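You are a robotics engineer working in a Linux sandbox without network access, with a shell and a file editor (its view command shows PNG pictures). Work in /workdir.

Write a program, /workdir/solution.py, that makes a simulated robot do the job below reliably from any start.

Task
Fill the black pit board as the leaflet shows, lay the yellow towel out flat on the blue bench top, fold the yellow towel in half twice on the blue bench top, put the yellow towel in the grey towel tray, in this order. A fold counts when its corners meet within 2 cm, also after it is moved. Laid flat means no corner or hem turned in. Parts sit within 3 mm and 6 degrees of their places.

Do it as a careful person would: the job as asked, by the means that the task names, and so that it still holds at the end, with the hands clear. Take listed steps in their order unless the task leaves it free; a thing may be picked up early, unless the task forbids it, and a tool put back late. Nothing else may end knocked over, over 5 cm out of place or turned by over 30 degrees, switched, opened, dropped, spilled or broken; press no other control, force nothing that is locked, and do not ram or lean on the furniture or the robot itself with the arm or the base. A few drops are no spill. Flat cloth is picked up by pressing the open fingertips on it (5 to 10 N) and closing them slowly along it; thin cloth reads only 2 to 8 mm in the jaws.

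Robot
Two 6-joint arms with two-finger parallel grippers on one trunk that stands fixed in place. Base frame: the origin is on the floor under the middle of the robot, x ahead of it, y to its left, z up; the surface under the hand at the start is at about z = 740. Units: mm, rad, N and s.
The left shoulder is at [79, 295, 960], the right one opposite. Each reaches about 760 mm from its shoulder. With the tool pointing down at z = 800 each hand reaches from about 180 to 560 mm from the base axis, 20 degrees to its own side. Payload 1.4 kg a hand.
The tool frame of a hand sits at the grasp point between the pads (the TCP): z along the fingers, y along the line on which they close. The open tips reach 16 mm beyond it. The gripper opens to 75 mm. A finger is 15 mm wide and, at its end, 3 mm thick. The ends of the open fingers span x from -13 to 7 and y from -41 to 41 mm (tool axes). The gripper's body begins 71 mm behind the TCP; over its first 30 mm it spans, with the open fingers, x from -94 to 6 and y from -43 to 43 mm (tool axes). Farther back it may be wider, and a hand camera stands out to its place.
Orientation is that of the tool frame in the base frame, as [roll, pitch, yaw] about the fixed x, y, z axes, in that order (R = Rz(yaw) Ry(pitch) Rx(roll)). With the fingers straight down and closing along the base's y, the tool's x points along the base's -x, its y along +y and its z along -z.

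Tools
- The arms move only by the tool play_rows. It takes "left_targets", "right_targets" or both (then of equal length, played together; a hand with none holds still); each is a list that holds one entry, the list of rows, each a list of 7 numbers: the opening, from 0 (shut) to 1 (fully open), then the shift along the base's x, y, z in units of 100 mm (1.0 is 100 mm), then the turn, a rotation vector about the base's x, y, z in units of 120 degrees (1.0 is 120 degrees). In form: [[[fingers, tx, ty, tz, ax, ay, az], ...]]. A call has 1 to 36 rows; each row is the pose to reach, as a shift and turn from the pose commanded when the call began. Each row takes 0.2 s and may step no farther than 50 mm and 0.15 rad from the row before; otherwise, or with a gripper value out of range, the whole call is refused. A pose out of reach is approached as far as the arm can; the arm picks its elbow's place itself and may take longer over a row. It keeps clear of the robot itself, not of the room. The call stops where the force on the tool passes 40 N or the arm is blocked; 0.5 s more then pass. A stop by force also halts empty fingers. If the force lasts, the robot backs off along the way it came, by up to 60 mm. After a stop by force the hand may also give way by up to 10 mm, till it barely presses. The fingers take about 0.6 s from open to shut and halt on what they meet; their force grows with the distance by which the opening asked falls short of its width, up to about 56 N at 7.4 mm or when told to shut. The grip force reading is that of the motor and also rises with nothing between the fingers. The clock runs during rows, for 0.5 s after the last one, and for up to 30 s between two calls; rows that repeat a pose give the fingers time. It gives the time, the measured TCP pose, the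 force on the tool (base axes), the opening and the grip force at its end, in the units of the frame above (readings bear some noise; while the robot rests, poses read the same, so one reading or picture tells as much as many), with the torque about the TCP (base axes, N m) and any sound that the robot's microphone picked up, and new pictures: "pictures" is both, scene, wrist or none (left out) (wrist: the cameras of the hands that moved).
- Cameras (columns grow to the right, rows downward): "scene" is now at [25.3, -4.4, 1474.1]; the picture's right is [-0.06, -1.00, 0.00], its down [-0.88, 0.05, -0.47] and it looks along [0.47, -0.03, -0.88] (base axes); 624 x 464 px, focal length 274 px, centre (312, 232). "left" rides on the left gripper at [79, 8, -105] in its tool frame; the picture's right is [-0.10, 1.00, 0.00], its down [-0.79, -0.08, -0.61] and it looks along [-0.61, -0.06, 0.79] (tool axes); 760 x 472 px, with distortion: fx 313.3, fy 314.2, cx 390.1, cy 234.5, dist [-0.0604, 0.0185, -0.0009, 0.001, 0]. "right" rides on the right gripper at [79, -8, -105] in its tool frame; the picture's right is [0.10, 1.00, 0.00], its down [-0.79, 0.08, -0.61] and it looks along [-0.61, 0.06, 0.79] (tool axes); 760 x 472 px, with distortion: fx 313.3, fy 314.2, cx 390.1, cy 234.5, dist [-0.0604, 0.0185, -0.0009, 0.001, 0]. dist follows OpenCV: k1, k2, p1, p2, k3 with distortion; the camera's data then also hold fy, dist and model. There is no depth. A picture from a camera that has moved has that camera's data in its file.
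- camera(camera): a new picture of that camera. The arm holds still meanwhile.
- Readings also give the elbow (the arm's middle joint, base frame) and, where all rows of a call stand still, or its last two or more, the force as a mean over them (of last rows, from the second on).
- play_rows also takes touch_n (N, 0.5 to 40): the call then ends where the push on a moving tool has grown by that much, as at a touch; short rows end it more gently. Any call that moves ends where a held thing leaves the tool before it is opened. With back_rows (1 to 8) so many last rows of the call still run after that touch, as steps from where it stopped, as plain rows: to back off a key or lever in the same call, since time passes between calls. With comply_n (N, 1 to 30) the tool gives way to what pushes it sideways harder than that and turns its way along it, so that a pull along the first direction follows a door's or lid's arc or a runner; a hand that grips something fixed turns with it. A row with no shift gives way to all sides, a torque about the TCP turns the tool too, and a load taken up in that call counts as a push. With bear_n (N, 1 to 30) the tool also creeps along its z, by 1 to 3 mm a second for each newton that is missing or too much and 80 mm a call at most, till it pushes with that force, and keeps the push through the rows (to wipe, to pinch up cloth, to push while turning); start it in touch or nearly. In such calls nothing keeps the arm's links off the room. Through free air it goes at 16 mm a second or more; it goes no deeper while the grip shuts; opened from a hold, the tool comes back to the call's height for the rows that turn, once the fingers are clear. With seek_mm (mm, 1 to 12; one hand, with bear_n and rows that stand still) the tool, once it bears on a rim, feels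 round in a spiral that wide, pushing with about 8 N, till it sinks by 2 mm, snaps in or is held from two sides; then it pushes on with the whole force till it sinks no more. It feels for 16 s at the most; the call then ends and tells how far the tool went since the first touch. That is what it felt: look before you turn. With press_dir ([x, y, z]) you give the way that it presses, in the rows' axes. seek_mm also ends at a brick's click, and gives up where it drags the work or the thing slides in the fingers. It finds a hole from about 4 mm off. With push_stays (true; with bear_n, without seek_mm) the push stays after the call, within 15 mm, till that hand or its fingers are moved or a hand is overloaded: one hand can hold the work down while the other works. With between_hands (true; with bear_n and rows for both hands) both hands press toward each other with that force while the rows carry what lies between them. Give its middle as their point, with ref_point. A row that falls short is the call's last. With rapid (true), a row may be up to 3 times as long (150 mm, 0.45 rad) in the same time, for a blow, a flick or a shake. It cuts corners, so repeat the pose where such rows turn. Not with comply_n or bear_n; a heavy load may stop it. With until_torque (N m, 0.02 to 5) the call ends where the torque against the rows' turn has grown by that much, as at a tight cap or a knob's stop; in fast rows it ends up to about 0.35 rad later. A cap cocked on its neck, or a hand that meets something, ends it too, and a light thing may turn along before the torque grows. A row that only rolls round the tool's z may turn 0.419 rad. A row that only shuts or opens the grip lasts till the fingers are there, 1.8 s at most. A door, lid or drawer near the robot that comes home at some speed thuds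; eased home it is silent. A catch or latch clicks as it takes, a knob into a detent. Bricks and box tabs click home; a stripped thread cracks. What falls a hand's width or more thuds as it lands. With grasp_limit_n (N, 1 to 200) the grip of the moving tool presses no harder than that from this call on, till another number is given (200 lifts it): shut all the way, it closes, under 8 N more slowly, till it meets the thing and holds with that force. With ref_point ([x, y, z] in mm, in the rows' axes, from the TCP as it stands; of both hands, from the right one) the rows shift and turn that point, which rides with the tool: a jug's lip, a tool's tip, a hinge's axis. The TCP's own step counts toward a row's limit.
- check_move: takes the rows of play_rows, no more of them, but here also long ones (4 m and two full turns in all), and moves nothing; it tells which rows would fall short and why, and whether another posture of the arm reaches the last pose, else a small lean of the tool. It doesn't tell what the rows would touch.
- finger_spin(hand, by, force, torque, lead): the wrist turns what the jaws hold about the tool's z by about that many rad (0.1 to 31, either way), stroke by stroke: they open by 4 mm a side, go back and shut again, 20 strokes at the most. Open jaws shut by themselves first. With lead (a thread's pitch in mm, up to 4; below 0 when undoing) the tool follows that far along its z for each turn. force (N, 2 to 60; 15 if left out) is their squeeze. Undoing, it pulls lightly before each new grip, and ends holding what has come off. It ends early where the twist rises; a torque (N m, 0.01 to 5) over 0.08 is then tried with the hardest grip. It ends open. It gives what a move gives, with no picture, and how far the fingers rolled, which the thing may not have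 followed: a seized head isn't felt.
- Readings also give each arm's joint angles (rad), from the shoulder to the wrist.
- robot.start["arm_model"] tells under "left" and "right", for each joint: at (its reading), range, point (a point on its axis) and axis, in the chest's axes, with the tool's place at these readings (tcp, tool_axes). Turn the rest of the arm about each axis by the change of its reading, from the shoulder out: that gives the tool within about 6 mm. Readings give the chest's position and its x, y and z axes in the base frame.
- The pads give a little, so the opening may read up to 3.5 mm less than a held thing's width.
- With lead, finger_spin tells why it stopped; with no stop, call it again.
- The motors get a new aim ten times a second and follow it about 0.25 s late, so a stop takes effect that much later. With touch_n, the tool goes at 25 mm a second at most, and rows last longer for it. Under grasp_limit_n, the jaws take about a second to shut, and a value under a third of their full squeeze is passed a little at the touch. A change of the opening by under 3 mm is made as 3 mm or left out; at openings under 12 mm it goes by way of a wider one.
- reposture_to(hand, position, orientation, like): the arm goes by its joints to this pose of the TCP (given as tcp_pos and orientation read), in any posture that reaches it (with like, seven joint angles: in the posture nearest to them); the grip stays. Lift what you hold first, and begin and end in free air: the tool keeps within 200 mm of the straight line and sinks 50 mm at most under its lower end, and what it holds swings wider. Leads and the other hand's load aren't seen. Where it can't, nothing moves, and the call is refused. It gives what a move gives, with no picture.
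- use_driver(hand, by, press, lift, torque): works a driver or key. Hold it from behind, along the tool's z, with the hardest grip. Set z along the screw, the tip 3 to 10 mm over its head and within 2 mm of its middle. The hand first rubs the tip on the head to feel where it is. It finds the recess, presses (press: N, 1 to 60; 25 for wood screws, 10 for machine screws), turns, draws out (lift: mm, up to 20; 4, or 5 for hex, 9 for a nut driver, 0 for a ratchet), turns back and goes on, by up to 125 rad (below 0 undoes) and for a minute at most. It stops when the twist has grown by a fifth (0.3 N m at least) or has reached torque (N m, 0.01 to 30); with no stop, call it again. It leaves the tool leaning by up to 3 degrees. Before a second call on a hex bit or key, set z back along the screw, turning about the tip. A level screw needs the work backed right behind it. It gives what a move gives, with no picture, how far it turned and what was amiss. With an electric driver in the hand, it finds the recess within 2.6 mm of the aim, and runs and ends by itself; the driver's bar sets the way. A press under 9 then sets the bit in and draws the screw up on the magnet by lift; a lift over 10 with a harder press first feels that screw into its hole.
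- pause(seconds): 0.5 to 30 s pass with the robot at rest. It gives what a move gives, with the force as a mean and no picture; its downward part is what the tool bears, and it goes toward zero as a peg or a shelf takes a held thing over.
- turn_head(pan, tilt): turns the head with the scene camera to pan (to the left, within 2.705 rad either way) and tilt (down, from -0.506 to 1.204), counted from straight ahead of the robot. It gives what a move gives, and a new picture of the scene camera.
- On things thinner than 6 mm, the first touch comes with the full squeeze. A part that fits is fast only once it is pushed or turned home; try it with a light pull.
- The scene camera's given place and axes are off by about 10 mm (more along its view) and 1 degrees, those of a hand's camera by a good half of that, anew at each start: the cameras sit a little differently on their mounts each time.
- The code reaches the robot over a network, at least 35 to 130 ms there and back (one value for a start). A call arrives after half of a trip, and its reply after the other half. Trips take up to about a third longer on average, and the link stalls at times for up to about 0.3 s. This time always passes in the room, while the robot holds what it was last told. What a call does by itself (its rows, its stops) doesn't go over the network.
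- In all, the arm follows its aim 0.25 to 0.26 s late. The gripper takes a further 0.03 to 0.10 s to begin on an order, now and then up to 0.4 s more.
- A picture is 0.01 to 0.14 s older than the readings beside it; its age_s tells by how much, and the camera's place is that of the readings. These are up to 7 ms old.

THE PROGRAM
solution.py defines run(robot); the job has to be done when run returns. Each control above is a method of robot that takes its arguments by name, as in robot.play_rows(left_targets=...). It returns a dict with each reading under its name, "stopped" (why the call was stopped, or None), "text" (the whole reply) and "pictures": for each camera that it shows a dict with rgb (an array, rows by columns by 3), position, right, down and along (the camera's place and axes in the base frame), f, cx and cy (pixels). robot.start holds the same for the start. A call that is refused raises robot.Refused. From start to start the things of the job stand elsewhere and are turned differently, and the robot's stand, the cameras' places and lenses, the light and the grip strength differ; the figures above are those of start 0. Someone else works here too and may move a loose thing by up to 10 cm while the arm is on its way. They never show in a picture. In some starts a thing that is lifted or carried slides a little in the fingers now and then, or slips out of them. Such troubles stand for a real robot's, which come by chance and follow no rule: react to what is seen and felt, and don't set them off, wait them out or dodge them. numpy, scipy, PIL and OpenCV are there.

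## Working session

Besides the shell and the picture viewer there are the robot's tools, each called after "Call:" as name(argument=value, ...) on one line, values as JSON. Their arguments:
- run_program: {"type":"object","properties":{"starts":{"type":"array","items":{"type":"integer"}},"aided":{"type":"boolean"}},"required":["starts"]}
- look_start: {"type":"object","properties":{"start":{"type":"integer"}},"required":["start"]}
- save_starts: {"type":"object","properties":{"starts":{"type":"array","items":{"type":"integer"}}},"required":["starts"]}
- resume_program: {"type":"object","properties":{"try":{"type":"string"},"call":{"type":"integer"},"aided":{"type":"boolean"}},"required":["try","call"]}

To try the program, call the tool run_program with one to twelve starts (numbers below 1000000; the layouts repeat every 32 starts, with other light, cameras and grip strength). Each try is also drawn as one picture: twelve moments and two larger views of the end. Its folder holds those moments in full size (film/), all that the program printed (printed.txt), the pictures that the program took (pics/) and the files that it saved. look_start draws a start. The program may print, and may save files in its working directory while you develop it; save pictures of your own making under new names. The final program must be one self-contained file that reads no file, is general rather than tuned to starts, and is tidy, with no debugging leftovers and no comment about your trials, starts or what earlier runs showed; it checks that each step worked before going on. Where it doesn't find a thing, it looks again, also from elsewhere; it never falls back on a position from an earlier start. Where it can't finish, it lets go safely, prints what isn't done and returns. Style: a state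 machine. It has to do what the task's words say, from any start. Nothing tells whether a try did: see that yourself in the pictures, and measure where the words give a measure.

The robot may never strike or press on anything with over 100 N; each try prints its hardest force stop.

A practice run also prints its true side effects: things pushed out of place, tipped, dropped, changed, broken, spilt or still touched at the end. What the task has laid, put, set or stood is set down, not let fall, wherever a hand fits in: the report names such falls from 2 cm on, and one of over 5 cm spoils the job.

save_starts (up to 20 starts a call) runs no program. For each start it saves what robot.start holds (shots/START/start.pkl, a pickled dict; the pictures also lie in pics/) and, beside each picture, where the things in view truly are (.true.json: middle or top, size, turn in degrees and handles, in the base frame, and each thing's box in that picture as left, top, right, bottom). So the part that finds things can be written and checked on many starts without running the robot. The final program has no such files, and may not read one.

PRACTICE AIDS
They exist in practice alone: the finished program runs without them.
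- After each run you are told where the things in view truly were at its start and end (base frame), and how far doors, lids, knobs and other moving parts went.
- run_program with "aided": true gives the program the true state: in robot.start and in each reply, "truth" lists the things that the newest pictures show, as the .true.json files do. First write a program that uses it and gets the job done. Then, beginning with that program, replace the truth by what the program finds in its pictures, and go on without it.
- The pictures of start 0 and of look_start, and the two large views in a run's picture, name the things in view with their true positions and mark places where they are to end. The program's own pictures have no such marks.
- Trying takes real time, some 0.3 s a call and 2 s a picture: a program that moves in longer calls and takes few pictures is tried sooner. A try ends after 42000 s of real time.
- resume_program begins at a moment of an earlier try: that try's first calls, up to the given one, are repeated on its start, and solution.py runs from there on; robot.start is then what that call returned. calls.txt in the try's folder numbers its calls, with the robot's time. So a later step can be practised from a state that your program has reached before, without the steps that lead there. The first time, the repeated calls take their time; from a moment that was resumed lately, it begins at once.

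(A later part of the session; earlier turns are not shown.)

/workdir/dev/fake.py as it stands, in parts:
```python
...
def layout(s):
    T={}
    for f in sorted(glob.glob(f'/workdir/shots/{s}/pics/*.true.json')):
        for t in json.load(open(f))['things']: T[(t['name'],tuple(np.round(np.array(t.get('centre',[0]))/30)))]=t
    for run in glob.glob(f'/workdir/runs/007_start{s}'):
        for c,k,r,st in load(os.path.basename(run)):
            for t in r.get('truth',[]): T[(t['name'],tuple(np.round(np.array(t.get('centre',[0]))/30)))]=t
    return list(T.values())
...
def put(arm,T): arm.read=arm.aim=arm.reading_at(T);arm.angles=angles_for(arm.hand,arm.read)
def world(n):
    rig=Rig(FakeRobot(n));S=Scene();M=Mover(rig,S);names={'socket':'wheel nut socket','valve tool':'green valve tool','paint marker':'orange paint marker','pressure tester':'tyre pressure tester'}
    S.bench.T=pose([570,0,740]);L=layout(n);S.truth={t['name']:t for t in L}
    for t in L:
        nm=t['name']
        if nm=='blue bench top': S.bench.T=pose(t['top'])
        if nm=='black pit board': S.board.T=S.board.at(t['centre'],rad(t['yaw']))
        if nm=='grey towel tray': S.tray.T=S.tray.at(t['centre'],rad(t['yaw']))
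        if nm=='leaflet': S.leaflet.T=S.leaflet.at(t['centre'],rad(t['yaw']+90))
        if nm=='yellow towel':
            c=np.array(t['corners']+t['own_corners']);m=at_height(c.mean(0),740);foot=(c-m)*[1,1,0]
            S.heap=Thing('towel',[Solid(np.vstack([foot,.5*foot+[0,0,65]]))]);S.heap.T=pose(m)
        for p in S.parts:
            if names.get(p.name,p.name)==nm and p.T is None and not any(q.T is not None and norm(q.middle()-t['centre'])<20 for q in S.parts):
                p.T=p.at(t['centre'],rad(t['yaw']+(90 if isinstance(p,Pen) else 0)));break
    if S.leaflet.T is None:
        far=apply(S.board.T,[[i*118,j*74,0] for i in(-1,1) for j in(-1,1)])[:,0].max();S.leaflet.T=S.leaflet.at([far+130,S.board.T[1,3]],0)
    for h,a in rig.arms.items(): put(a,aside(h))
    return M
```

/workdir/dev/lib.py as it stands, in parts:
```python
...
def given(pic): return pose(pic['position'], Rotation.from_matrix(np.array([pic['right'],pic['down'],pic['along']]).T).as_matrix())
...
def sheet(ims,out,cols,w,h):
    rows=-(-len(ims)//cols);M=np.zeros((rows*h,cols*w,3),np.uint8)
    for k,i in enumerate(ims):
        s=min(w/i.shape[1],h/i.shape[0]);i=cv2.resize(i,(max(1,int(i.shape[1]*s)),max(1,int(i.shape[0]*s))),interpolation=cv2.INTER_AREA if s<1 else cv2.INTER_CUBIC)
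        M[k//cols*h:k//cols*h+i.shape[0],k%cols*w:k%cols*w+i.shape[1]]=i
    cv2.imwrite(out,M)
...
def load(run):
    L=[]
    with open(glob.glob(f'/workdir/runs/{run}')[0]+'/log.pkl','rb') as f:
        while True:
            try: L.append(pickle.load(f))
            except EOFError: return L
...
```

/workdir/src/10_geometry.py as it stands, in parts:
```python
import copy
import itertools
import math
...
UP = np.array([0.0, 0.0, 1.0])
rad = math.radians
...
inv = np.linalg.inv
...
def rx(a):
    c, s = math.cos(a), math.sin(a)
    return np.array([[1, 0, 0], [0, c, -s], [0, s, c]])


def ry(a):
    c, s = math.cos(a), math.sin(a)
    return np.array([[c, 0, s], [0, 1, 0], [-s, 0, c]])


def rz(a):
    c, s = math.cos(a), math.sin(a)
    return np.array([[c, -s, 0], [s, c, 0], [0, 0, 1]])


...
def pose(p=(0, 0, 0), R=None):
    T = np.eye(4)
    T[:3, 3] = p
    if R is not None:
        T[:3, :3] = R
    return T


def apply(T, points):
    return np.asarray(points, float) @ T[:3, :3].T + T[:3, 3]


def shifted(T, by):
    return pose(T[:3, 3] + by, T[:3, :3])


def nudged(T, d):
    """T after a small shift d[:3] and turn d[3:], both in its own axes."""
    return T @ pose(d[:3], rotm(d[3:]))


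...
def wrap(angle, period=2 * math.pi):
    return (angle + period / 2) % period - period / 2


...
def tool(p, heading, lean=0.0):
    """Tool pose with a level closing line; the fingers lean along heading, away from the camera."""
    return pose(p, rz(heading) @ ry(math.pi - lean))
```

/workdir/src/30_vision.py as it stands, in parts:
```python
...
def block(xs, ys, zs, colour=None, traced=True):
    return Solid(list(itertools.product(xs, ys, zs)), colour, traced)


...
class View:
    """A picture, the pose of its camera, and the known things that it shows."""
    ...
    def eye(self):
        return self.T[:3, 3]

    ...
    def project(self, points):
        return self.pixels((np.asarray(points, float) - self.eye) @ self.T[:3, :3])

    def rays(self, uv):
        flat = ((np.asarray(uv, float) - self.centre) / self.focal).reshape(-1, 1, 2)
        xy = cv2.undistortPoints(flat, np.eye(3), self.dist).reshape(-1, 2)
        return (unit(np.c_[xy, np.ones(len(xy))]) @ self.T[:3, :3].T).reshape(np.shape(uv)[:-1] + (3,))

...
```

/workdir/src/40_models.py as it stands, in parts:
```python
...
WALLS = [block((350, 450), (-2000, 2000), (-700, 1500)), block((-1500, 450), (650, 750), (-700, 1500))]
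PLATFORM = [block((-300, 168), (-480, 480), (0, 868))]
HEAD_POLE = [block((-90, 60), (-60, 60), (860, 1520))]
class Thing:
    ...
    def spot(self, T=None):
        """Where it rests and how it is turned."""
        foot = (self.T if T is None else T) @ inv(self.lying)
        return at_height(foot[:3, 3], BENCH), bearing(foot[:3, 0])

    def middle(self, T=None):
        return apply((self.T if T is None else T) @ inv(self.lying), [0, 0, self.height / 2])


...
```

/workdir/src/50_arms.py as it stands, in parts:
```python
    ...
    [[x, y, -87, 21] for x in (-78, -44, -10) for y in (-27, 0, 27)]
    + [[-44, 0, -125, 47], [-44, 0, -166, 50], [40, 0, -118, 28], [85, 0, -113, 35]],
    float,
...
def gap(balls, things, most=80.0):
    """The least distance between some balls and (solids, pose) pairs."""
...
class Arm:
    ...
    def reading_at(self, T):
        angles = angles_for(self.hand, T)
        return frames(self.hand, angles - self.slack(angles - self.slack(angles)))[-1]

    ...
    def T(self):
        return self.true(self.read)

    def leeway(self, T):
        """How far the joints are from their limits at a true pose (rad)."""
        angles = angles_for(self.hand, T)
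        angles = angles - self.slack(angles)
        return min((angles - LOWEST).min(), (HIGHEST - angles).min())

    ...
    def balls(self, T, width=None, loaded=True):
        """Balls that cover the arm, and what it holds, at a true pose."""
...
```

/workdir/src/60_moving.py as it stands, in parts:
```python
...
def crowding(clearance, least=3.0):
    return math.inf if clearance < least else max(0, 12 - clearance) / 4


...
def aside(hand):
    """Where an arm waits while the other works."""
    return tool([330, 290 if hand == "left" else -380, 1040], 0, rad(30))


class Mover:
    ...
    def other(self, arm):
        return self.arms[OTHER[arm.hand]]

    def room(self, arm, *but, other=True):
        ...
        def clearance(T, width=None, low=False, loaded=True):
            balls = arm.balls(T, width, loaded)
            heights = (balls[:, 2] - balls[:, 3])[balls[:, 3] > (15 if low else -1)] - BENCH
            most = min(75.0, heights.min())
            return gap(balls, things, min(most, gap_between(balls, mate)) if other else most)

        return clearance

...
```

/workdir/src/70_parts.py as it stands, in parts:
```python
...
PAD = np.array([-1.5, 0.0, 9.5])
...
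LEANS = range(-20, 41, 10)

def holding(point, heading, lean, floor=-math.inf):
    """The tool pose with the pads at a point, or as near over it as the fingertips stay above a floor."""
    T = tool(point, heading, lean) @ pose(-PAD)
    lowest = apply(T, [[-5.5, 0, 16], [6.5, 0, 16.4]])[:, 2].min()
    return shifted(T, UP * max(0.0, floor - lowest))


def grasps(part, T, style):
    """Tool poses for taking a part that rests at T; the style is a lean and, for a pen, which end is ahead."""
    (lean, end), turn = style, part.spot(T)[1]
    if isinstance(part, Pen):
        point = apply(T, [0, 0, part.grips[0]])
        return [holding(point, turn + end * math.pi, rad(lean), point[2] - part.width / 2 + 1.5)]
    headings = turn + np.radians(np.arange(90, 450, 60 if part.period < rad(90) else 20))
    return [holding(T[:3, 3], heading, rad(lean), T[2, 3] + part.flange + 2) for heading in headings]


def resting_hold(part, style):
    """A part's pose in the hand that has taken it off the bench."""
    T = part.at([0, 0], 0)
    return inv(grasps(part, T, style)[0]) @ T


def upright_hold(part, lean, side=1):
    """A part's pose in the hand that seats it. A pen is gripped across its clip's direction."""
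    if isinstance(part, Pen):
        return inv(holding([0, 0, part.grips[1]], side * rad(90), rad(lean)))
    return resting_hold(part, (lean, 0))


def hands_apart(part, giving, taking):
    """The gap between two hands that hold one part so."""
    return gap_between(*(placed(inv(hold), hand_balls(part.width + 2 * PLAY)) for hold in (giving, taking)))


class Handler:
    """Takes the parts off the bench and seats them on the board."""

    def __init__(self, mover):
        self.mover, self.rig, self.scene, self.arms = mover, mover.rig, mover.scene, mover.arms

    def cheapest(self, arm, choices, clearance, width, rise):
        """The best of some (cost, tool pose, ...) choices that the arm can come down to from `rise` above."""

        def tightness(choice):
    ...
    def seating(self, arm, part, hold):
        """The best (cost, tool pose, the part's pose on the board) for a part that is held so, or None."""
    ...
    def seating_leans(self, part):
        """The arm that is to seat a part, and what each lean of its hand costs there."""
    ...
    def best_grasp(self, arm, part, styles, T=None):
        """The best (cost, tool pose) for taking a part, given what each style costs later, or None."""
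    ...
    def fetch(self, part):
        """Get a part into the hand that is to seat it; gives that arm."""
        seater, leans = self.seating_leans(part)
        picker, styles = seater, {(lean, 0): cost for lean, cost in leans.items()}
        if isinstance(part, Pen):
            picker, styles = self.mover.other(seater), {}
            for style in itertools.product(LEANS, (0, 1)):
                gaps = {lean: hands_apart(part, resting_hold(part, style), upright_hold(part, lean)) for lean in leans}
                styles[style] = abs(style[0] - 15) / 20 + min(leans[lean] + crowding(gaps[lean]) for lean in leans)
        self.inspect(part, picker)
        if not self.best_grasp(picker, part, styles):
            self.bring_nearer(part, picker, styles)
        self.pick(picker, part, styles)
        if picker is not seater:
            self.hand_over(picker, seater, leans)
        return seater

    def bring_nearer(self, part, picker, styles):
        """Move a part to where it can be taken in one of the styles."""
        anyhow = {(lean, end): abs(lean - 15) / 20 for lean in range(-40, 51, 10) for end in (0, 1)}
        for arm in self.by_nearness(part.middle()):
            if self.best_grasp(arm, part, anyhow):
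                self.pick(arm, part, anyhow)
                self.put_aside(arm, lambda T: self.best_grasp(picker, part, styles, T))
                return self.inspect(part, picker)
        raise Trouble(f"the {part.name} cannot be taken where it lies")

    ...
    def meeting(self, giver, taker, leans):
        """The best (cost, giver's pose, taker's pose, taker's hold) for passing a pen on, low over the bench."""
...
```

```bash
cd /workdir; cat runs/012_start10/log.txt | tail -12; python - <<'E'
exec(open('/workdir/dev/fake.py').read())
out=pickle.load(open('runs/012_start10/probe.pkl','rb'))
print(out[30][4]);print(out[38][4])
M=world(10)
for hand,y,lean,h,t in out:
    arm=M.arms[hand];arm.sag[:]=0
    xs=[x for x in range(300,118,-3) if arm.leeway(tool([x,y,755],rad(h),rad(lean)))>0]
    xg=[x for x in range(300,118,-3) if gap(arm.balls(tool([x,y,755],rad(h),rad(lean)),48),[(PLATFORM,pose())])>0]
    m=re.findall(r'rows? [^(]*\(row (\d+): ([^;]*); short by ([\d.]+)',t)
    if xs and len(xs)>20 and 'body' in t or not m: print(hand[0],lean,h,'lim',min(xs or [0]),'mine',min(xg or [0]),re.findall(r'rows? [\d, -]*',t)[:1],[(a,b[-12:],c) for a,b,c in m])
E
```

```text
 109  27.4 #8 Traceback (most recent call last):
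  File "solution.py", line 1574, in run
    rig.play({R:sweep('right',R.T,tool([360,-20,900],rad(150),rad(60)),20)});rig.hand_view(R)
    ~~~~~~~~^^^^^^^^^^^^^^^^^^^^^^^^^^^^^^^^^^^^^^^^^^^^^^^^^^^^^^^^^^^^^^^^
  File "solution.py", line 921, in play
    raise Trouble("a pose is out of reach")
<run_path>.Trouble: a pose is out of reach

left hand would fall short: row 5, 6, 7, 8 (row 5: the arm would meet the robot's body; short by 9.0 mm and 0.0 rad; no clear posture reaches the last pose from here)
left hand would fall short: row 4, 5, 6, 7, 8 (row 4: the arm would meet the robot's body; short by 45.0 mm and 0.0 rad; no clear posture reaches the last pose from here)
l -30 -150 lim 120 mine 0 ['row 4, 5, 6, 7, 8 '] [('4', "robot's body", '41.0')]
l -30 -120 lim 120 mine 279 ['row 4, 5, 6, 7, 8 '] [('4', "robot's body", '3.0')]
l -30 -90 lim 120 mine 219 ['row 5, 6, 7, 8 '] [('5', "robot's body", '9.0')]
l -30 -60 lim 120 mine 213 ['row 6, 7, 8 '] [('6', "robot's body", '17.0')]
l -30 -30 lim 120 mine 219 ['row 7, 8 '] [('7', "robot's body", '20.0')]
l -30 0 lim 120 mine 222 ['row 8 '] [('8', "robot's body", '29.0')]
l -30 30 lim 120 mine 219 ['row 7, 8 '] [('7', "robot's body", '20.0')]
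l -30 60 lim 120 mine 213 ['row 6, 7, 8 '] [('6', "robot's body", '16.0')]
l -30 90 lim 153 mine 219 ['row 5, 6, 7, 8 '] [('5', "robot's body", '9.0')]
l -15 -150 lim 120 mine 294 ['row 4, 5, 6, 7, 8 '] [('4', "robot's body", '39.0')]
l -15 -120 lim 120 mine 264 ['row 4, 5, 6, 7, 8 '] [('4', "robot's body", '22.0')]
l -15 -90 lim 120 mine 219 ['row 5, 6, 7, 8 '] [('5', "robot's body", '9.0')]
l -15 -60 lim 120 mine 231 ['row 6, 7, 8 '] [('6', "robot's body", '25.0')]
l -15 -30 lim 120 mine 249 ['row 7, 8 '] [('7', "robot's body", '29.0')]
l -15 0 lim 120 mine 258 ['row 8 '] [('8', "robot's body", '40.0')]
l -15 30 lim 120 mine 249 ['row 7, 8 '] [('7', "robot's body", '29.0')]
l -15 60 lim 120 mine 231 ['row 6, 7, 8 '] [('6', "robot's body", '23.0')]
l -15 90 lim 165 mine 219 ['row 5, 6, 7, 8 '] [('5', "robot's body", '9.0')]
l 0 -120 lim 120 mine 252 ['row 4, 5, 6, 7, 8 '] [('4', "robot's body", '16.0')]
l 0 -90 lim 120 mine 219 ['row 5, 6, 7, 8 '] [('5', "robot's body", '9.0')]
l 0 -60 lim 120 mine 246 ['row 6, 7, 8 '] [('6', "robot's body", '31.0')]
l 0 -30 lim 120 mine 279 ['row 6, 7, 8 '] [('6', "robot's body", '11.0')]
l 0 0 lim 120 mine 291 ['row 6, 7, 8 '] [('6', "robot's body", '6.0')]
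l 0 30 lim 120 mine 279 ['row 6, 7, 8 '] [('6', "robot's body", '10.0')]
l 0 60 lim 120 mine 246 ['row 6, 7, 8 '] [('6', "robot's body", '30.0')]
l 0 90 lim 168 mine 219 ['row 5, 6, 7, 8 '] [('5', "robot's body", '9.0')]
l 15 -120 lim 120 mine 240 ['row 4, 5, 6, 7, 8 '] [('4', "robot's body", '6.0')]
l 15 -90 lim 120 mine 219 ['row 5, 6, 7, 8 '] [('5', "robot's body", '9.0')]
l 15 -60 lim 120 mine 261 ['row 5, 6, 7, 8 '] [('5', "robot's body", '10.0')]
l 15 -30 lim 120 mine 300 ['row 4, 5, 6, 7, 8 '] [('4', "robot's body", '28.0')]
l 15 0 lim 120 mine 0 ['row 4, 5, 6, 7, 8 '] [('4', "robot's body", '45.0')]
l 15 30 lim 120 mine 300 ['row 4, 5, 6, 7, 8 '] [('4', "robot's body", '36.0')]
l 15 60 lim 126 mine 261 ['row 5, 6, 7, 8 '] [('5', "robot's body", '26.0')]
l 30 -120 lim 120 mine 225 ['row 5, 6, 7, 8 '] [('5', "robot's body", '24.0')]
l 30 -90 lim 165 mine 219 ['row 5, 6, 7, 8 '] [('5', "robot's body", '9.0')]
l 30 -60 lim 201 mine 270 ['row 5, 6, 7, 8 '] [('5', "robot's body", '19.0')]
l 30 -30 lim 216 mine 0 ['row 4, 5, 6, 7, 8 '] [('4', "robot's body", '44.0')]
l 30 0 lim 177 mine 0 ['row 3, 4, 5, 6, 7, 8 '] [('3', "robot's body", '50.0')]
l 30 30 lim 120 mine 0 ['row 3, 4, 5, 6, 7, 8 '] [('3', "robot's body", '8.0')]
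l 30 60 lim 183 mine 270 ['row 4, 5, 6, 7, 8 '] [('4', "robot's body", '6.0')]
l 45 -90 lim 174 mine 219 ['row 5, 6, 7, 8 '] [('5', "robot's body", '9.0')]
l 45 0 lim 120 mine 0 ['row 3, 4, 5, 6, 7, 8 '] [('3', "robot's body", '85.0')]
l 45 30 lim 159 mine 0 ['row 3, 4, 5, 6, 7, 8 '] [('3', "robot's body", '39.0')]
r -30 -150 lim 129 mine 0 ['row 4, 5, 6, 7, 8 '] [('4', "robot's body", '40.0')]
r -30 -120 lim 120 mine 279 ['row 5, 6, 7, 8 '] [('5', "robot's body", '32.0')]
r -30 -90 lim 120 mine 219 ['row 5, 6, 7, 8 '] [('5', "robot's body", '9.0')]
r -30 -60 lim 120 mine 213 ['row 6, 7, 8 '] [('6', "robot's body", '17.0')]
r -30 -30 lim 120 mine 219 ['row 7, 8 '] [('7', "robot's body", '20.0')]
r -30 0 lim 120 mine 222 ['row 8 '] [('8', "robot's body", '29.0')]
r -30 30 lim 120 mine 219 ['row 7, 8 '] [('7', "robot's body", '20.0')]
r -30 60 lim 120 mine 213 ['row 6, 7, 8 '] [('6', "robot's body", '17.0')]
r -30 90 lim 120 mine 219 ['row 5, 6, 7, 8 '] [('5', "robot's body", '9.0')]
r -30 120 lim 210 mine 279 ['row 5, 6, 7, 8 '] [('5', "robot's body", '32.0')]
r -15 -120 lim 120 mine 264 ['row 4, 5, 6, 7, 8 '] [('4', "robot's body", '17.0')]
r -15 -90 lim 120 mine 219 ['row 5, 6, 7, 8 '] [('5', "robot's body", '9.0')]
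r -15 -60 lim 120 mine 231 ['row 6, 7, 8 '] [('6', "robot's body", '23.0')]
r -15 -30 lim 120 mine 249 ['row 7, 8 '] [('7', "robot's body", '29.0')]
r -15 0 lim 120 mine 258 ['row 8 '] [('8', "robot's body", '40.0')]
r -15 30 lim 120 mine 249 ['row 7, 8 '] [('7', "robot's body", '29.0')]
r -15 60 lim 120 mine 231 ['row 6, 7, 8 '] [('6', "robot's body", '25.0')]
r -15 90 lim 150 mine 219 ['row 5, 6, 7, 8 '] [('5', "robot's body", '9.0')]
r -15 120 lim 210 mine 264 ['row 4, 5, 6, 7, 8 '] [('4', "robot's body", '22.0')]
r 0 -120 lim 126 mine 252 ['row 4, 5, 6, 7, 8 '] [('4', "robot's body", '15.0')]
r 0 -90 lim 120 mine 219 ['row 5, 6, 7, 8 '] [('5', "robot's body", '9.0')]
r 0 -60 lim 120 mine 246 ['row 6, 7, 8 '] [('6', "robot's body", '30.0')]
r 0 -30 lim 120 mine 279 ['row 6, 7, 8 '] [('6', "robot's body", '10.0')]
r 0 0 lim 120 mine 291 ['row 6, 7, 8 '] [('6', "robot's body", '14.0')]
r 0 30 lim 120 mine 279 ['row 6, 7, 8 '] [('6', "robot's body", '11.0')]
r 0 60 lim 135 mine 246 ['row 6, 7, 8 '] [('6', "robot's body", '32.0')]
r 0 90 lim 159 mine 219 ['row 5, 6, 7, 8 '] [('5', "robot's body", '9.0')]
r 15 -120 lim 141 mine 240 ['row 4, 5, 6, 7, 8 '] [('4', "robot's body", '5.0')]
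r 15 -90 lim 153 mine 219 ['row 5, 6, 7, 8 '] [('5', "robot's body", '9.0')]
r 15 -60 lim 162 mine 261 ['row 5, 6, 7, 8 '] [('5', "robot's body", '26.0')]
r 15 -30 lim 165 mine 300 ['row 4, 5, 6, 7, 8 '] [('4', "robot's body", '35.0')]
r 15 0 lim 162 mine 0 ['row 4, 5, 6, 7, 8 '] [('4', "robot's body", '45.0')]
r 15 30 lim 153 mine 300 ['row 4, 5, 6, 7, 8 '] [('4', "robot's body", '27.0')]
r 15 60 lim 141 mine 261 ['row 5, 6, 7, 8 '] [('5', "robot's body", '10.0')]
r 15 90 lim 159 mine 219 ['row 5, 6, 7, 8 '] [('5', "robot's body", '9.0')]
r 30 -90 lim 162 mine 219 ['row 5, 6, 7, 8 '] [('5', "robot's body", '9.0')]
r 30 -60 lim 207 mine 270 ['row 4, 5, 6, 7, 8 '] [('4', "robot's body", '6.0')]
r 30 -30 lim 234 mine 0 ['row 3, 4, 5, 6, 7, 8 '] [('3', "robot's body", '9.0')]
r 30 0 lim 234 mine 0 ['row 3, 4, 5, 6, 7, 8 '] [('3', "robot's body", '50.0')]
r 30 30 lim 186 mine 0 ['row 4, 5, 6, 7, 8 '] [('4', "robot's body", '44.0')]
r 30 60 lim 147 mine 270 ['row 5, 6, 7, 8 '] [('5', "robot's body", '16.0')]
r 45 -90 lim 159 mine 219 ['row 5, 6, 7, 8 '] [('5', "robot's body", '9.0')]
r 45 -60 lim 228 mine 276 ['row 4, 5, 6, 7, 8 '] [('4', "robot's body", '6.0')]
r 45 30 lim 153 mine 0 ['row 4, 5, 6, 7, 8 '] [('4', "robot's body", '34.0')]
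r 45 60 lim 207 mine 276 ['row 5, 6, 7, 8 '] [('5', "robot's body", '23.0')]
```

```bash
cd /workdir; ls runs/012_start10/pics | head; python - <<'E'
exec(open('/workdir/dev/lib.py').read())
fs=sorted(glob.glob('runs/012_start10/pics/*left.png'))
ims=[cv2.imread(f)[::-1,::-1].copy() for f in fs[-2:]]+[cv2.imread(f'shots/10/pics/000_{h}.png')[::-1,::-1].copy() for h in ('left','right')]
ims=[(255*(i/255.)**.6).astype(np.uint8) for i in ims]
sheet(ims,'tmp/a.png',2,760,472)
E
```

```text
000_left.json
000_left.png
000_right.json
000_right.png
000_scene.json
000_scene.png
139_left.json
139_left.png
143_left.json
143_left.png
```

View /workdir/tmp/a.png

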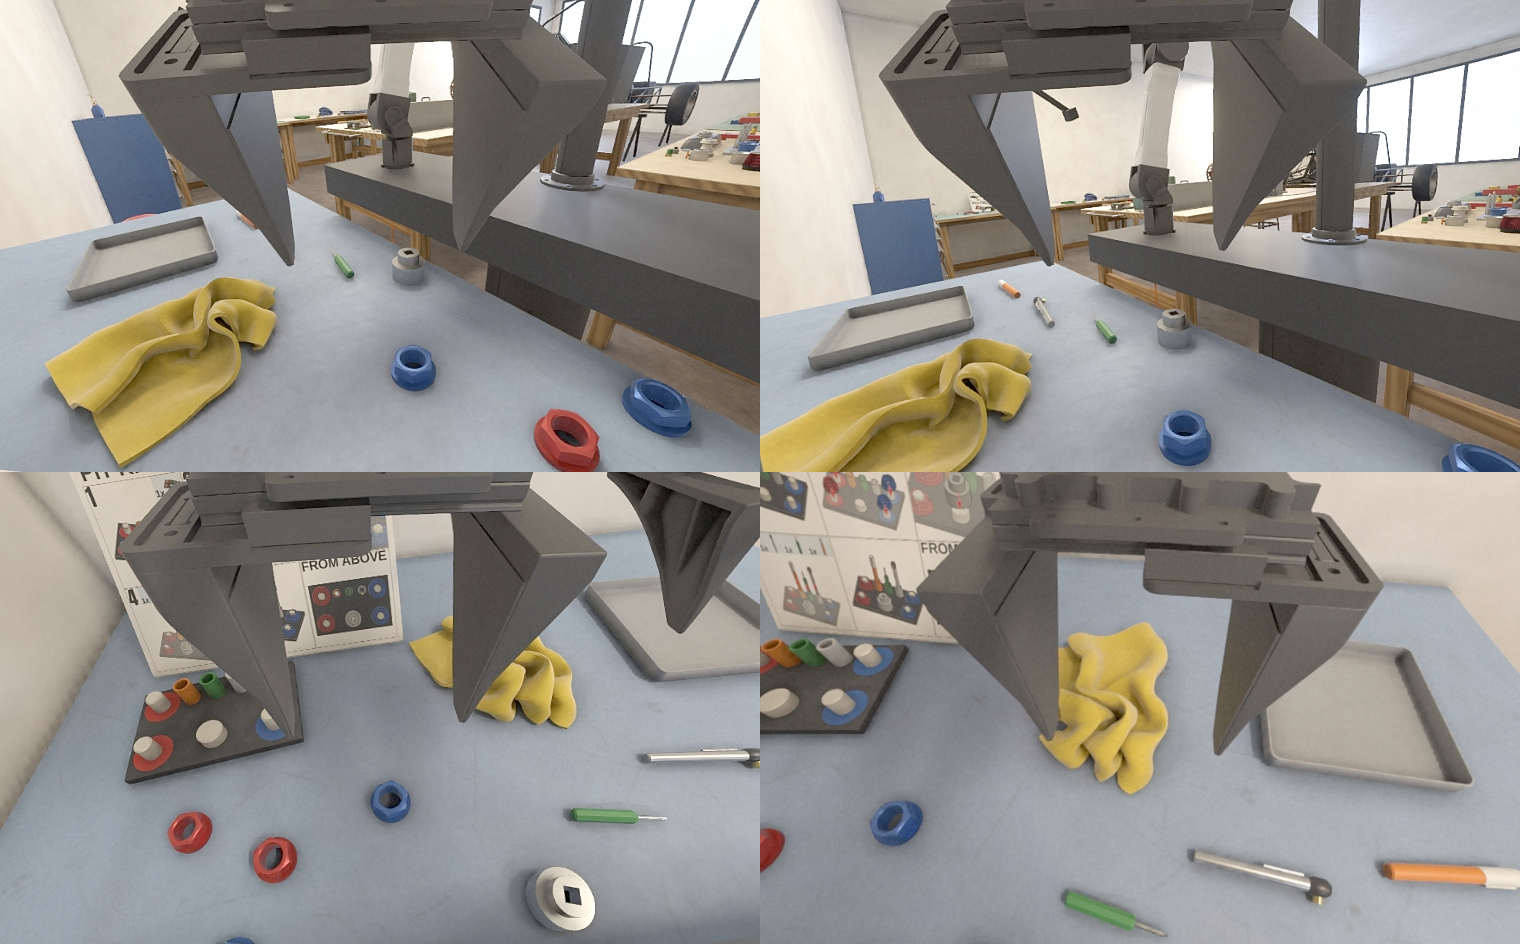

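```bash
cd /workdir; cat > tmp/slab.py <<'E'
exec(open('/workdir/dev/lib.py').read())
L=load('012_start10');pics=[r['pictures']['left'] for c,k,r,st in L if c=='camera']
st=pickle.load(open('shots/10/start.pkl','rb'));head=st['pictures']['scene']
W=np.array([[205,-104,782],[323,36,760],[278,167,760],[189,201,760],[268,-201,746],[314,-335,747],[332,-525,747],[320,269,760]],float)
def flip(p): return np.array([759,471])-np.array(p,float)
obs=[(pics[0],{0:flip((409,253)),1:flip((413,357)),2:flip((566,431)),3:flip((657,398)),4:flip((342,263))},[flip(p) for p in ((327,163),(440,196),(755,297))],[flip(p) for p in((326,191),(480,258),(755,382))]),
 (pics[1],{0:flip((1174-760,314)),1:flip((1185-760,423)),4:flip((1104-760,329)),5:flip((1044-760,313)),6:flip((1007-760,287))},[flip((p[0]-760,p[1])) for p in((1090,233),(1300,272),(1515,313))],[flip((p[0]-760,p[1])) for p in((1091,259),(1300,327),(1515,397))])]
for pic,pts,top,bot in obs:
    v=View(pic,given(pic));T0=v.T
    def res(d):
        v.T=nudged(T0,d);return np.r_[np.ravel([v.project(W[k])-p for k,p in pts.items()]),d[:3]/8]
    r=least_squares(res,np.zeros(6));res(r.x);print(r.x,abs(r.fun).max())
    for x in (150,160,170,180):
        f=lambda ps:[(v.eye+v.rays(p)*(x-v.eye[0])/v.rays(p)[0])[1:].round() for p in ps]
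        print(x,f(top),f(bot))
E
python tmp/slab.py
```

```text
[  2.69  -5.98 -10.63   0.03  -0.03  -0.07] 1.3289502632405141
150 [array([-454.,  857.]), array([-98., 860.]), array([220., 859.])] [array([-475.,  784.]), array([-19., 790.]), array([242., 791.])]
160 [array([-434.,  861.]), array([-89., 864.]), array([220., 863.])] [array([-455.,  791.]), array([-12., 796.]), array([241., 797.])]
170 [array([-414.,  866.]), array([-79., 869.]), array([219., 868.])] [array([-434.,  797.]), array([ -5., 803.]), array([240., 804.])]
180 [array([-394.,  870.]), array([-70., 873.]), array([219., 872.])] [array([-413.,  804.]), array([  2., 809.]), array([239., 810.])]
[ 9.27 -6.62 -8.16  0.02 -0.04 -0.07] 1.99244096893932
150 [array([-440.,  859.]), array([ 47., 862.]), array([202., 862.])] [array([-447.,  795.]), array([ 49., 797.]), array([208., 798.])]
160 [array([-421.,  863.]), array([ 51., 865.]), array([203., 865.])] [array([-428.,  801.]), array([ 54., 802.]), array([208., 803.])]
170 [array([-402.,  866.]), array([ 56., 868.]), array([203., 868.])] [array([-408.,  806.]), array([ 58., 807.]), array([208., 808.])]
180 [array([-383.,  869.]), array([ 61., 871.]), array([203., 871.])] [array([-389.,  811.]), array([ 63., 812.]), array([208., 813.])]
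```

```bash
cd /workdir
python - <<'E'
exec(open('/workdir/dev/fake.py').read())
for n in range(32):
    M=world(n);S=M.scene;o=[]
    for p in S.parts:
        if p.T is None: o.append((p.name,None));continue
        if isinstance(p,Pen):
            e=apply(p.T,[[0,0,0],[0,0,p.length]])[:,:2].round()
            if e[:,0].min()<235: o.append((p.name,e.tolist()))
        elif p.T[0,3]<235: o.append((p.name,p.T[:2,3].round().tolist()))
    print(n,'front',S.bench.T[0,3]-350,o)
for n in (5,16,30):
    M=world(n);print(n,{k:(t.get('centre',t.get('top')),t.get('yaw')) for k,t in M.scene.truth.items() if 'wheel' not in k},[p.T[:2,3].round() for p in M.scene.parts[:5]])
sheet([cv2.imread(f'shots/{n}/pics/000_scene.png')[40:340,60:560] for n in (5,16,30,11)],'tmp/a.png',2,750,450)
E
```

```text
0 front 220.0 [('valve tool', [[294.0, -6.0], [234.0, -74.0]])]
1 front 298.0 []
2 front 198.0 [('valve tool', [[281.0, -119.0], [223.0, -187.0]])]
3 front 198.0 []
4 front 248.0 []
5 front 298.0 []
6 front 220.0 []
7 front 198.0 []
8 front 198.0 []
9 front 248.0 []
10 front 148.0 [('blue wheel nut', [189.0, 201.0]), ('socket', [205.0, -104.0])]
11 front 148.0 [('red wheel nut', [233.0, 343.0]), ('red wheel nut', [196.0, 78.0]), ('paint marker', [[187.0, -450.0], [209.0, -326.0]])]
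12 front 248.0 []
13 front 248.0 []
14 front 248.0 []
15 front 198.0 []
16 front 298.0 []
17 front 198.0 [('valve tool', [[234.0, -227.0], [222.0, -317.0]])]
18 front 248.0 []
19 front 148.0 [('blue wheel nut', [206.0, 399.0]), ('paint marker', [[242.0, -282.0], [218.0, -158.0]])]
20 front 298.0 []
21 front 198.0 []
22 front 198.0 []
23 front 198.0 []
24 front 248.0 []
25 front 148.0 [('red wheel nut', [211.0, 241.0]), ('paint marker', [[209.0, -320.0], [211.0, -194.0]])]
26 front 148.0 [('red wheel nut', [191.0, 209.0]), ('socket', [220.0, -116.0]), ('paint marker', [[188.0, -579.0], [220.0, -457.0]])]
27 front 248.0 []
28 front 198.0 []
29 front 198.0 [('valve tool', [[240.0, -199.0], [216.0, -285.0]])]
30 front 220.0 []
31 front 248.0 []
5 {'black pit board': ([623.0, 263.0, 763.0], 102.0), 'orange paint marker': ([357.0, -328.0, 747.0], 4.0), 'green valve tool': ([382.0, -169.0, 746.0], -170.0), 'tyre pressure tester': ([412.0, -402.0, 747.0], -10.0), 'yellow towel': ([541.0, -138.0, 760.0], None), 'blue bench top': ([648.0, -70.0, 740.0], -90.0), 'tray': ([558.0, -325.0, 744.0], -87.0), 'grey towel tray': ([558.0, -325.0, 752.0], -87.0)} [array([435., -17.]), array([443., 410.]), array([680.,  80.]), array([423., 280.]), array([492.,  51.])]
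16 {'black pit board': ([572.0, 188.0, 763.0], 142.0), 'orange paint marker': ([363.0, -414.0, 747.0], 1.0), 'green valve tool': ([433.0, -210.0, 746.0], 146.0), 'tyre pressure tester': ([416.0, -380.0, 747.0], -2.0), 'yellow towel': ([574.0, -140.0, 760.0], None), 'blue bench top': ([648.0, -70.0, 740.0], -90.0), 'tray': ([629.0, -397.0, 744.0], -72.0), 'grey towel tray': ([629.0, -397.0, 752.0], -72.0)} [array([363., 298.]), array([459., 525.]), array([589., 409.]), array([369.,  93.]), array([437., -99.])]
30 {'black pit board': ([596.0, 419.0, 763.0], -99.0), 'orange paint marker': ([301.0, -119.0, 747.0], 18.0), 'green valve tool': ([392.0, 55.0, 746.0], -157.0), 'tyre pressure tester': ([368.0, -110.0, 747.0], -10.0), 'yellow towel': ([543.0, 134.0, 758.0], None), 'tray': ([539.0, -184.0, 744.0], -76.0), 'grey towel tray': ([539.0, -184.0, 752.0], -76.0)} [array([424., 638.]), array([444., 406.]), array([330., 567.]), array([312., 332.]), array([362., 212.])]
```

View /workdir/tmp/a.png

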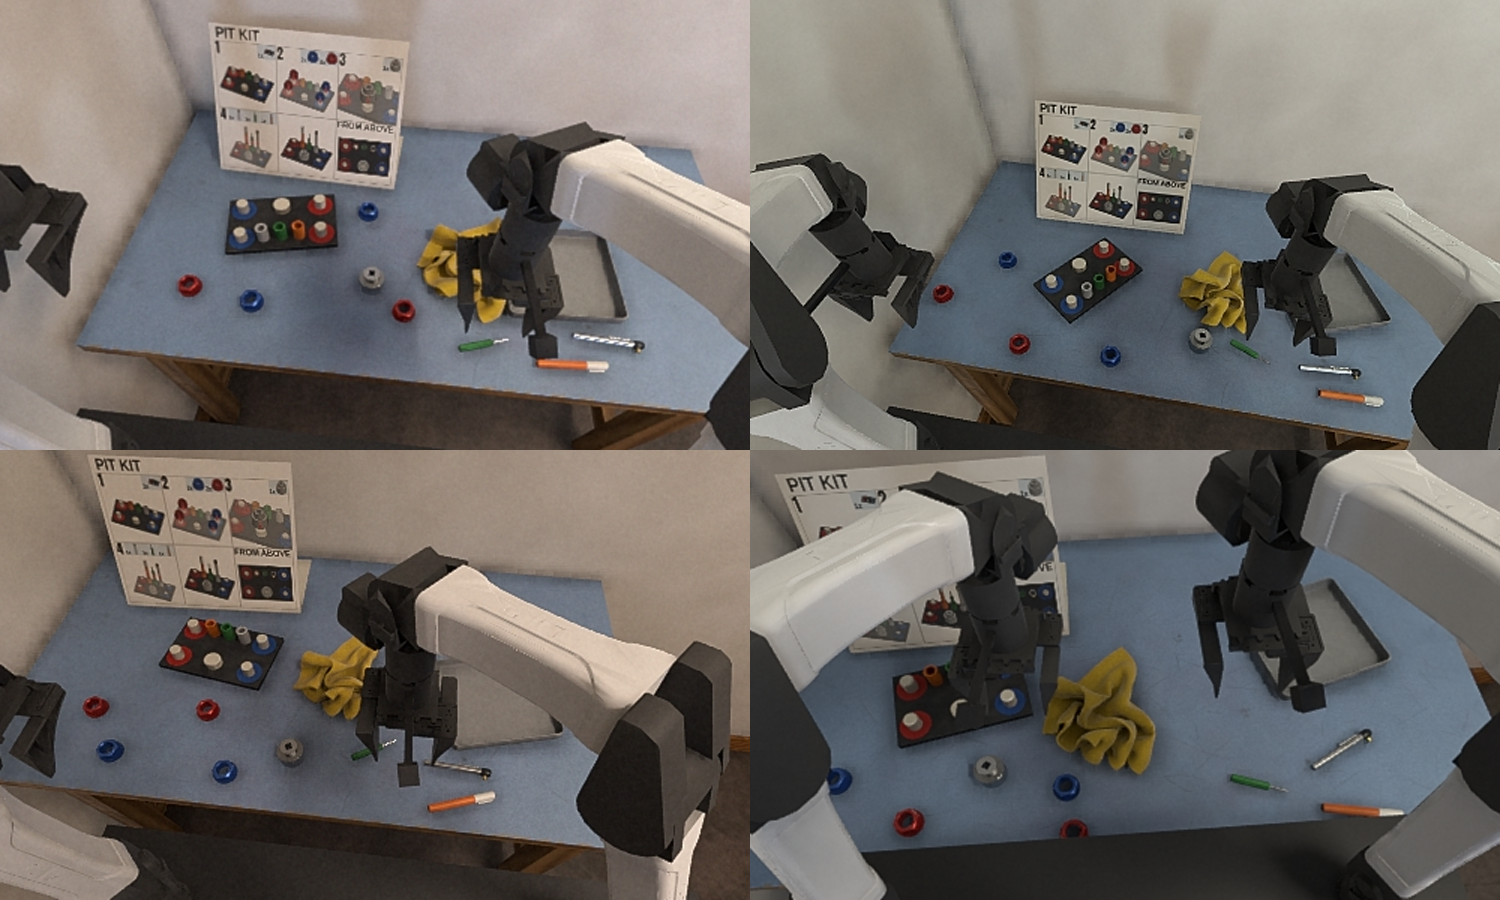

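```bash
cd /workdir; python - <<'E'
import re
def sub(f,a,b,n=1):
    s=open(f).read();assert s.count(a)>=1,(f,a);open(f,'w').write(s.replace(a,b) if n==0 else s.replace(a,b,n))
sub('src/40_models.py','PLATFORM = [block((-300, 168), (-480, 480), (0, 868))]','PLATFORM = [block((-300, 176), (-410, 410), (798, 868)), block((-300, 120), (-200, 200), (0, 798))]')
sub('src/50_arms.py','[[-44, 0, -125, 47], [-44, 0, -166, 50], [40, 0, -118, 28], [85, 0, -113, 35]],','[[-44, 0, -125, 47], [-44, 0, -166, 50], [25, 0, -115, 16], [55, 0, -115, 16], [87, 0, -115, 22]],')
sub('src/60_moving.py','''            most = min(75.0, heights.min())
''','''            most = min(75.0, heights.min())
            if T[0, 3] < 350:
                most = gap(arm.balls(arm.reading_at(T), width, False), [(PLATFORM, pose())], most)
''')
sub('src/70_parts.py','''def holding(point, heading, lean, floor=-math.inf):
    """The tool pose with the pads at a point, or as near over it as the fingertips stay above a floor."""
    T = tool(point, heading, lean) @ pose(-PAD)
    lowest = apply(T, [[-5.5, 0, 16], [6.5, 0, 16.4]])[:, 2].min()
    return shifted(T, UP * max(0.0, floor - lowest))


def grasps(part, T, style):
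    """Tool poses for taking a part that rests at T; the style is a lean and, for a pen, which end is ahead."""
    (lean, end), turn = style, part.spot(T)[1]
    if isinstance(part, Pen):
        point = apply(T, [0, 0, part.grips[0]])
        return [holding(point, turn + end * math.pi, rad(lean), point[2] - part.width / 2 + 1.5)]
    headings = turn + np.radians(np.arange(90, 450, 60 if part.period < rad(90) else 20))
    return [holding(T[:3, 3], heading, rad(lean), T[2, 3] + part.flange + 2) for heading in headings]
''','''Style = collections.namedtuple("Style", "lean skew roll grip", defaults=(0, 0, 0))
Style.__doc__ = "How to take a part: the hand's lean, turn off the part's axis and roll about it; which grip of a pen."


def holding(point, heading, lean, floor=-math.inf, roll=0.0, width=0.0):
    """The tool pose with the pads at a point, or as near over it as the fingertips stay above a floor."""
    T = pose(point, rz(heading) @ rx(roll) @ ry(math.pi - lean)) @ pose(-PAD)
    lowest = apply(T, [[x, y * width / 2, 16.2] for x in (-5.5, 6.5) for y in (-1, 1)])[:, 2].min()
    return shifted(T, UP * max(0.0, floor - lowest))


def grasps(part, T, style):
    """Tool poses for taking a part that rests at T."""
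    turn = part.spot(T)[1] + rad(style.skew)
    if isinstance(part, Pen):
        point = apply(T, [0, 0, part.grips[style.grip]])
        return [holding(point, turn, rad(style.lean), point[2] - part.width / 2 + 1.5, rad(style.roll), part.width)]
    headings = turn + np.radians(np.arange(90, 450, 60 if part.period < rad(90) else 20))
    return [holding(T[:3, 3], heading, rad(style.lean), T[2, 3] + part.flange + 2) for heading in headings]


def makeshift_styles(part):
    """All ways to take a part just to move it, and what each costs."""
    if isinstance(part, Pen):
        styles = itertools.product((-15, 0, 15, 30), (0, 180), (0, -12, 12, -22, 22, -32, 32), (0, 1))
    else:
        styles = itertools.product(range(-45, 46, 5), (0, -15, 15, 30))
    styles = [Style(*style) for style in styles]
    return {s: abs(s.lean - 15) / 30 + abs(wrap(s.skew, 180)) / 15 + abs(s.roll) / 10 for s in styles}
''')
sub('src/70_parts.py','return resting_hold(part, (lean, 0))','return resting_hold(part, Style(lean))')
sub('src/70_parts.py','''        seater, leans = self.seating_leans(part)
        picker, styles = seater, {(lean, 0): cost for lean, cost in leans.items()}
        if isinstance(part, Pen):
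            picker, styles = self.mover.other(seater), {}
            for style in itertools.product(LEANS, (0, 1)):
                gaps = {lean: hands_apart(part, resting_hold(part, style), upright_hold(part, lean)) for lean in leans}
                styles[style] = abs(style[0] - 15) / 20 + min(leans[lean] + crowding(gaps[lean]) for lean in leans)
''','''        seater, leans = self.seating_leans(part)
        picker = self.mover.other(seater) if isinstance(part, Pen) else seater
        styles = fitting_styles(part, leans)
''')
sub('src/70_parts.py','''class Handler:
''','''def fitting_styles(part, leans):
    """The ways to take a part after which it can be seated with one of these leans, and what each costs."""
    if isinstance(part, Ring):
        return {Style(lean): cost for lean, cost in leans.items()}
    styles = {}
    for style in [Style(lean, skew) for lean in LEANS for skew in (0, 180)]:
        gaps = {lean: hands_apart(part, resting_hold(part, style), upright_hold(part, lean)) for lean in leans}
        styles[style] = abs(style.lean - 15) / 20 + min(leans[lean] + crowding(gaps[lean]) for lean in leans)
    return styles


class Handler:
''')
sub('src/70_parts.py','''        anyhow = {(lean, end): abs(lean - 15) / 20 for lean in range(-40, 51, 10) for end in (0, 1)}
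''','''        anyhow = makeshift_styles(part)
''')
sub('src/10_geometry.py','import copy\n','import collections\nimport copy\n')
sub('dev/fake.py','S.bench.T=pose([570,0,740]);L=layout(n)','L=layout(n);S.bench.T=pose([570,[t for t in L if "board" in t["name"]][0]["centre"][1]-260,740])')
E
cat > tmp/plan1.py <<'E'
exec(open('/workdir/dev/fake.py').read())
for n in map(int,sys.argv[1:]):
    M=world(n);S=M.scene;H=Handler(M);out=[];t0=time.time()
    for part in S.parts:
        try:
            seater,leans=H.seating_leans(part);picker=M.other(seater) if isinstance(part,Pen) else seater;styles=fitting_styles(part,leans)
            lean=min(leans,key=leans.get);hold=upright_hold(part,lean);tag=seater.hand[0]
            if part.T is None: tag+='?'
            else:
                g=H.best_grasp(picker,part,styles)
                if not g:
                    gs={a.hand[0]:H.best_grasp(a,part,makeshift_styles(part)) for a in M.arms.values()}
                    tag+='MOVE%s%s'%([(h,round(g[0]),np.degrees(np.arcsin([-g[1][2,0],g[1][2,1]])).round().tolist()) for h,g in gs.items() if g],part.middle()[:2].round())
                else:
                    tag+='%.0f'%np.degrees(np.arctan2(g[1][2,0]*-1,-g[1][2,2]));hold=inv(g[1])@part.T
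                    if isinstance(part,Pen):
                        picker.held,picker.hold=part,hold;put(picker,shifted(g[1],UP*25));m=H.meeting(picker,seater,leans);picker.held=None;put(picker,aside(picker.hand))
                        tag+='>NOMEET' if not m else '>%.0f@%.0f'%(np.degrees(np.arccos(-m[3][2,2])),m[1][2,3]);hold=m[3] if m else upright_hold(part,lean)
            b=H.seating(seater,part,hold);part.seat=b[2];out.append(tag+'(%.0f)'%b[0])
        except Trouble as e: out.append('TROUBLE');part.T=None
    print(n,*out,'%.0fs'%(time.time()-t0),flush=True)
E
(python tmp/plan1.py $(seq 0 15) > tmp/p1.txt 2>&1 & python tmp/plan1.py $(seq 16 31) > tmp/p2.txt 2>&1; wait); cat tmp/p1.txt tmp/p2.txt | grep -E "MOVE|TROUB|NOMEET|rror|line"
```

```text
5 l30(4) l40(4) lMOVE[('l', 3, [45.0, 0.0])][680.  80.](4) l40(3) l40(2) l20>20@830(3) l10>30@830(2) l10>20@830(3) 1s
10 l10(4) l10(5) lMOVE[('l', 5, [-30.0, 0.0])][189. 201.](4) l10(5) l0(4) l20>10@830(3) l20>10@830(3) l20>20@830(3) 4s
11 l-10(4) l-20(5) l10(4) l10(5) l10(4) l10>10@830(3) lMOVE[('r', 4, [14.0, -22.0])][ 198. -388.](3) l10>10@830(3) 2s
25 l10(4) l-20(5) l10(4) l10(5) l10(4) l20>10@830(3) lMOVE[('l', 5, [29.0, -12.0]), ('r', 3, [14.0, 22.0])][ 210. -257.](3) l20>10@830(3) 2s
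26 lMOVE[('l', 5, [-15.0, 0.0])][191. 209.](4) l10(4) l30(4) l20(4) l0(3) l20>30@870(3) l20>30@870(2) l20>30@870(2) 3s
```

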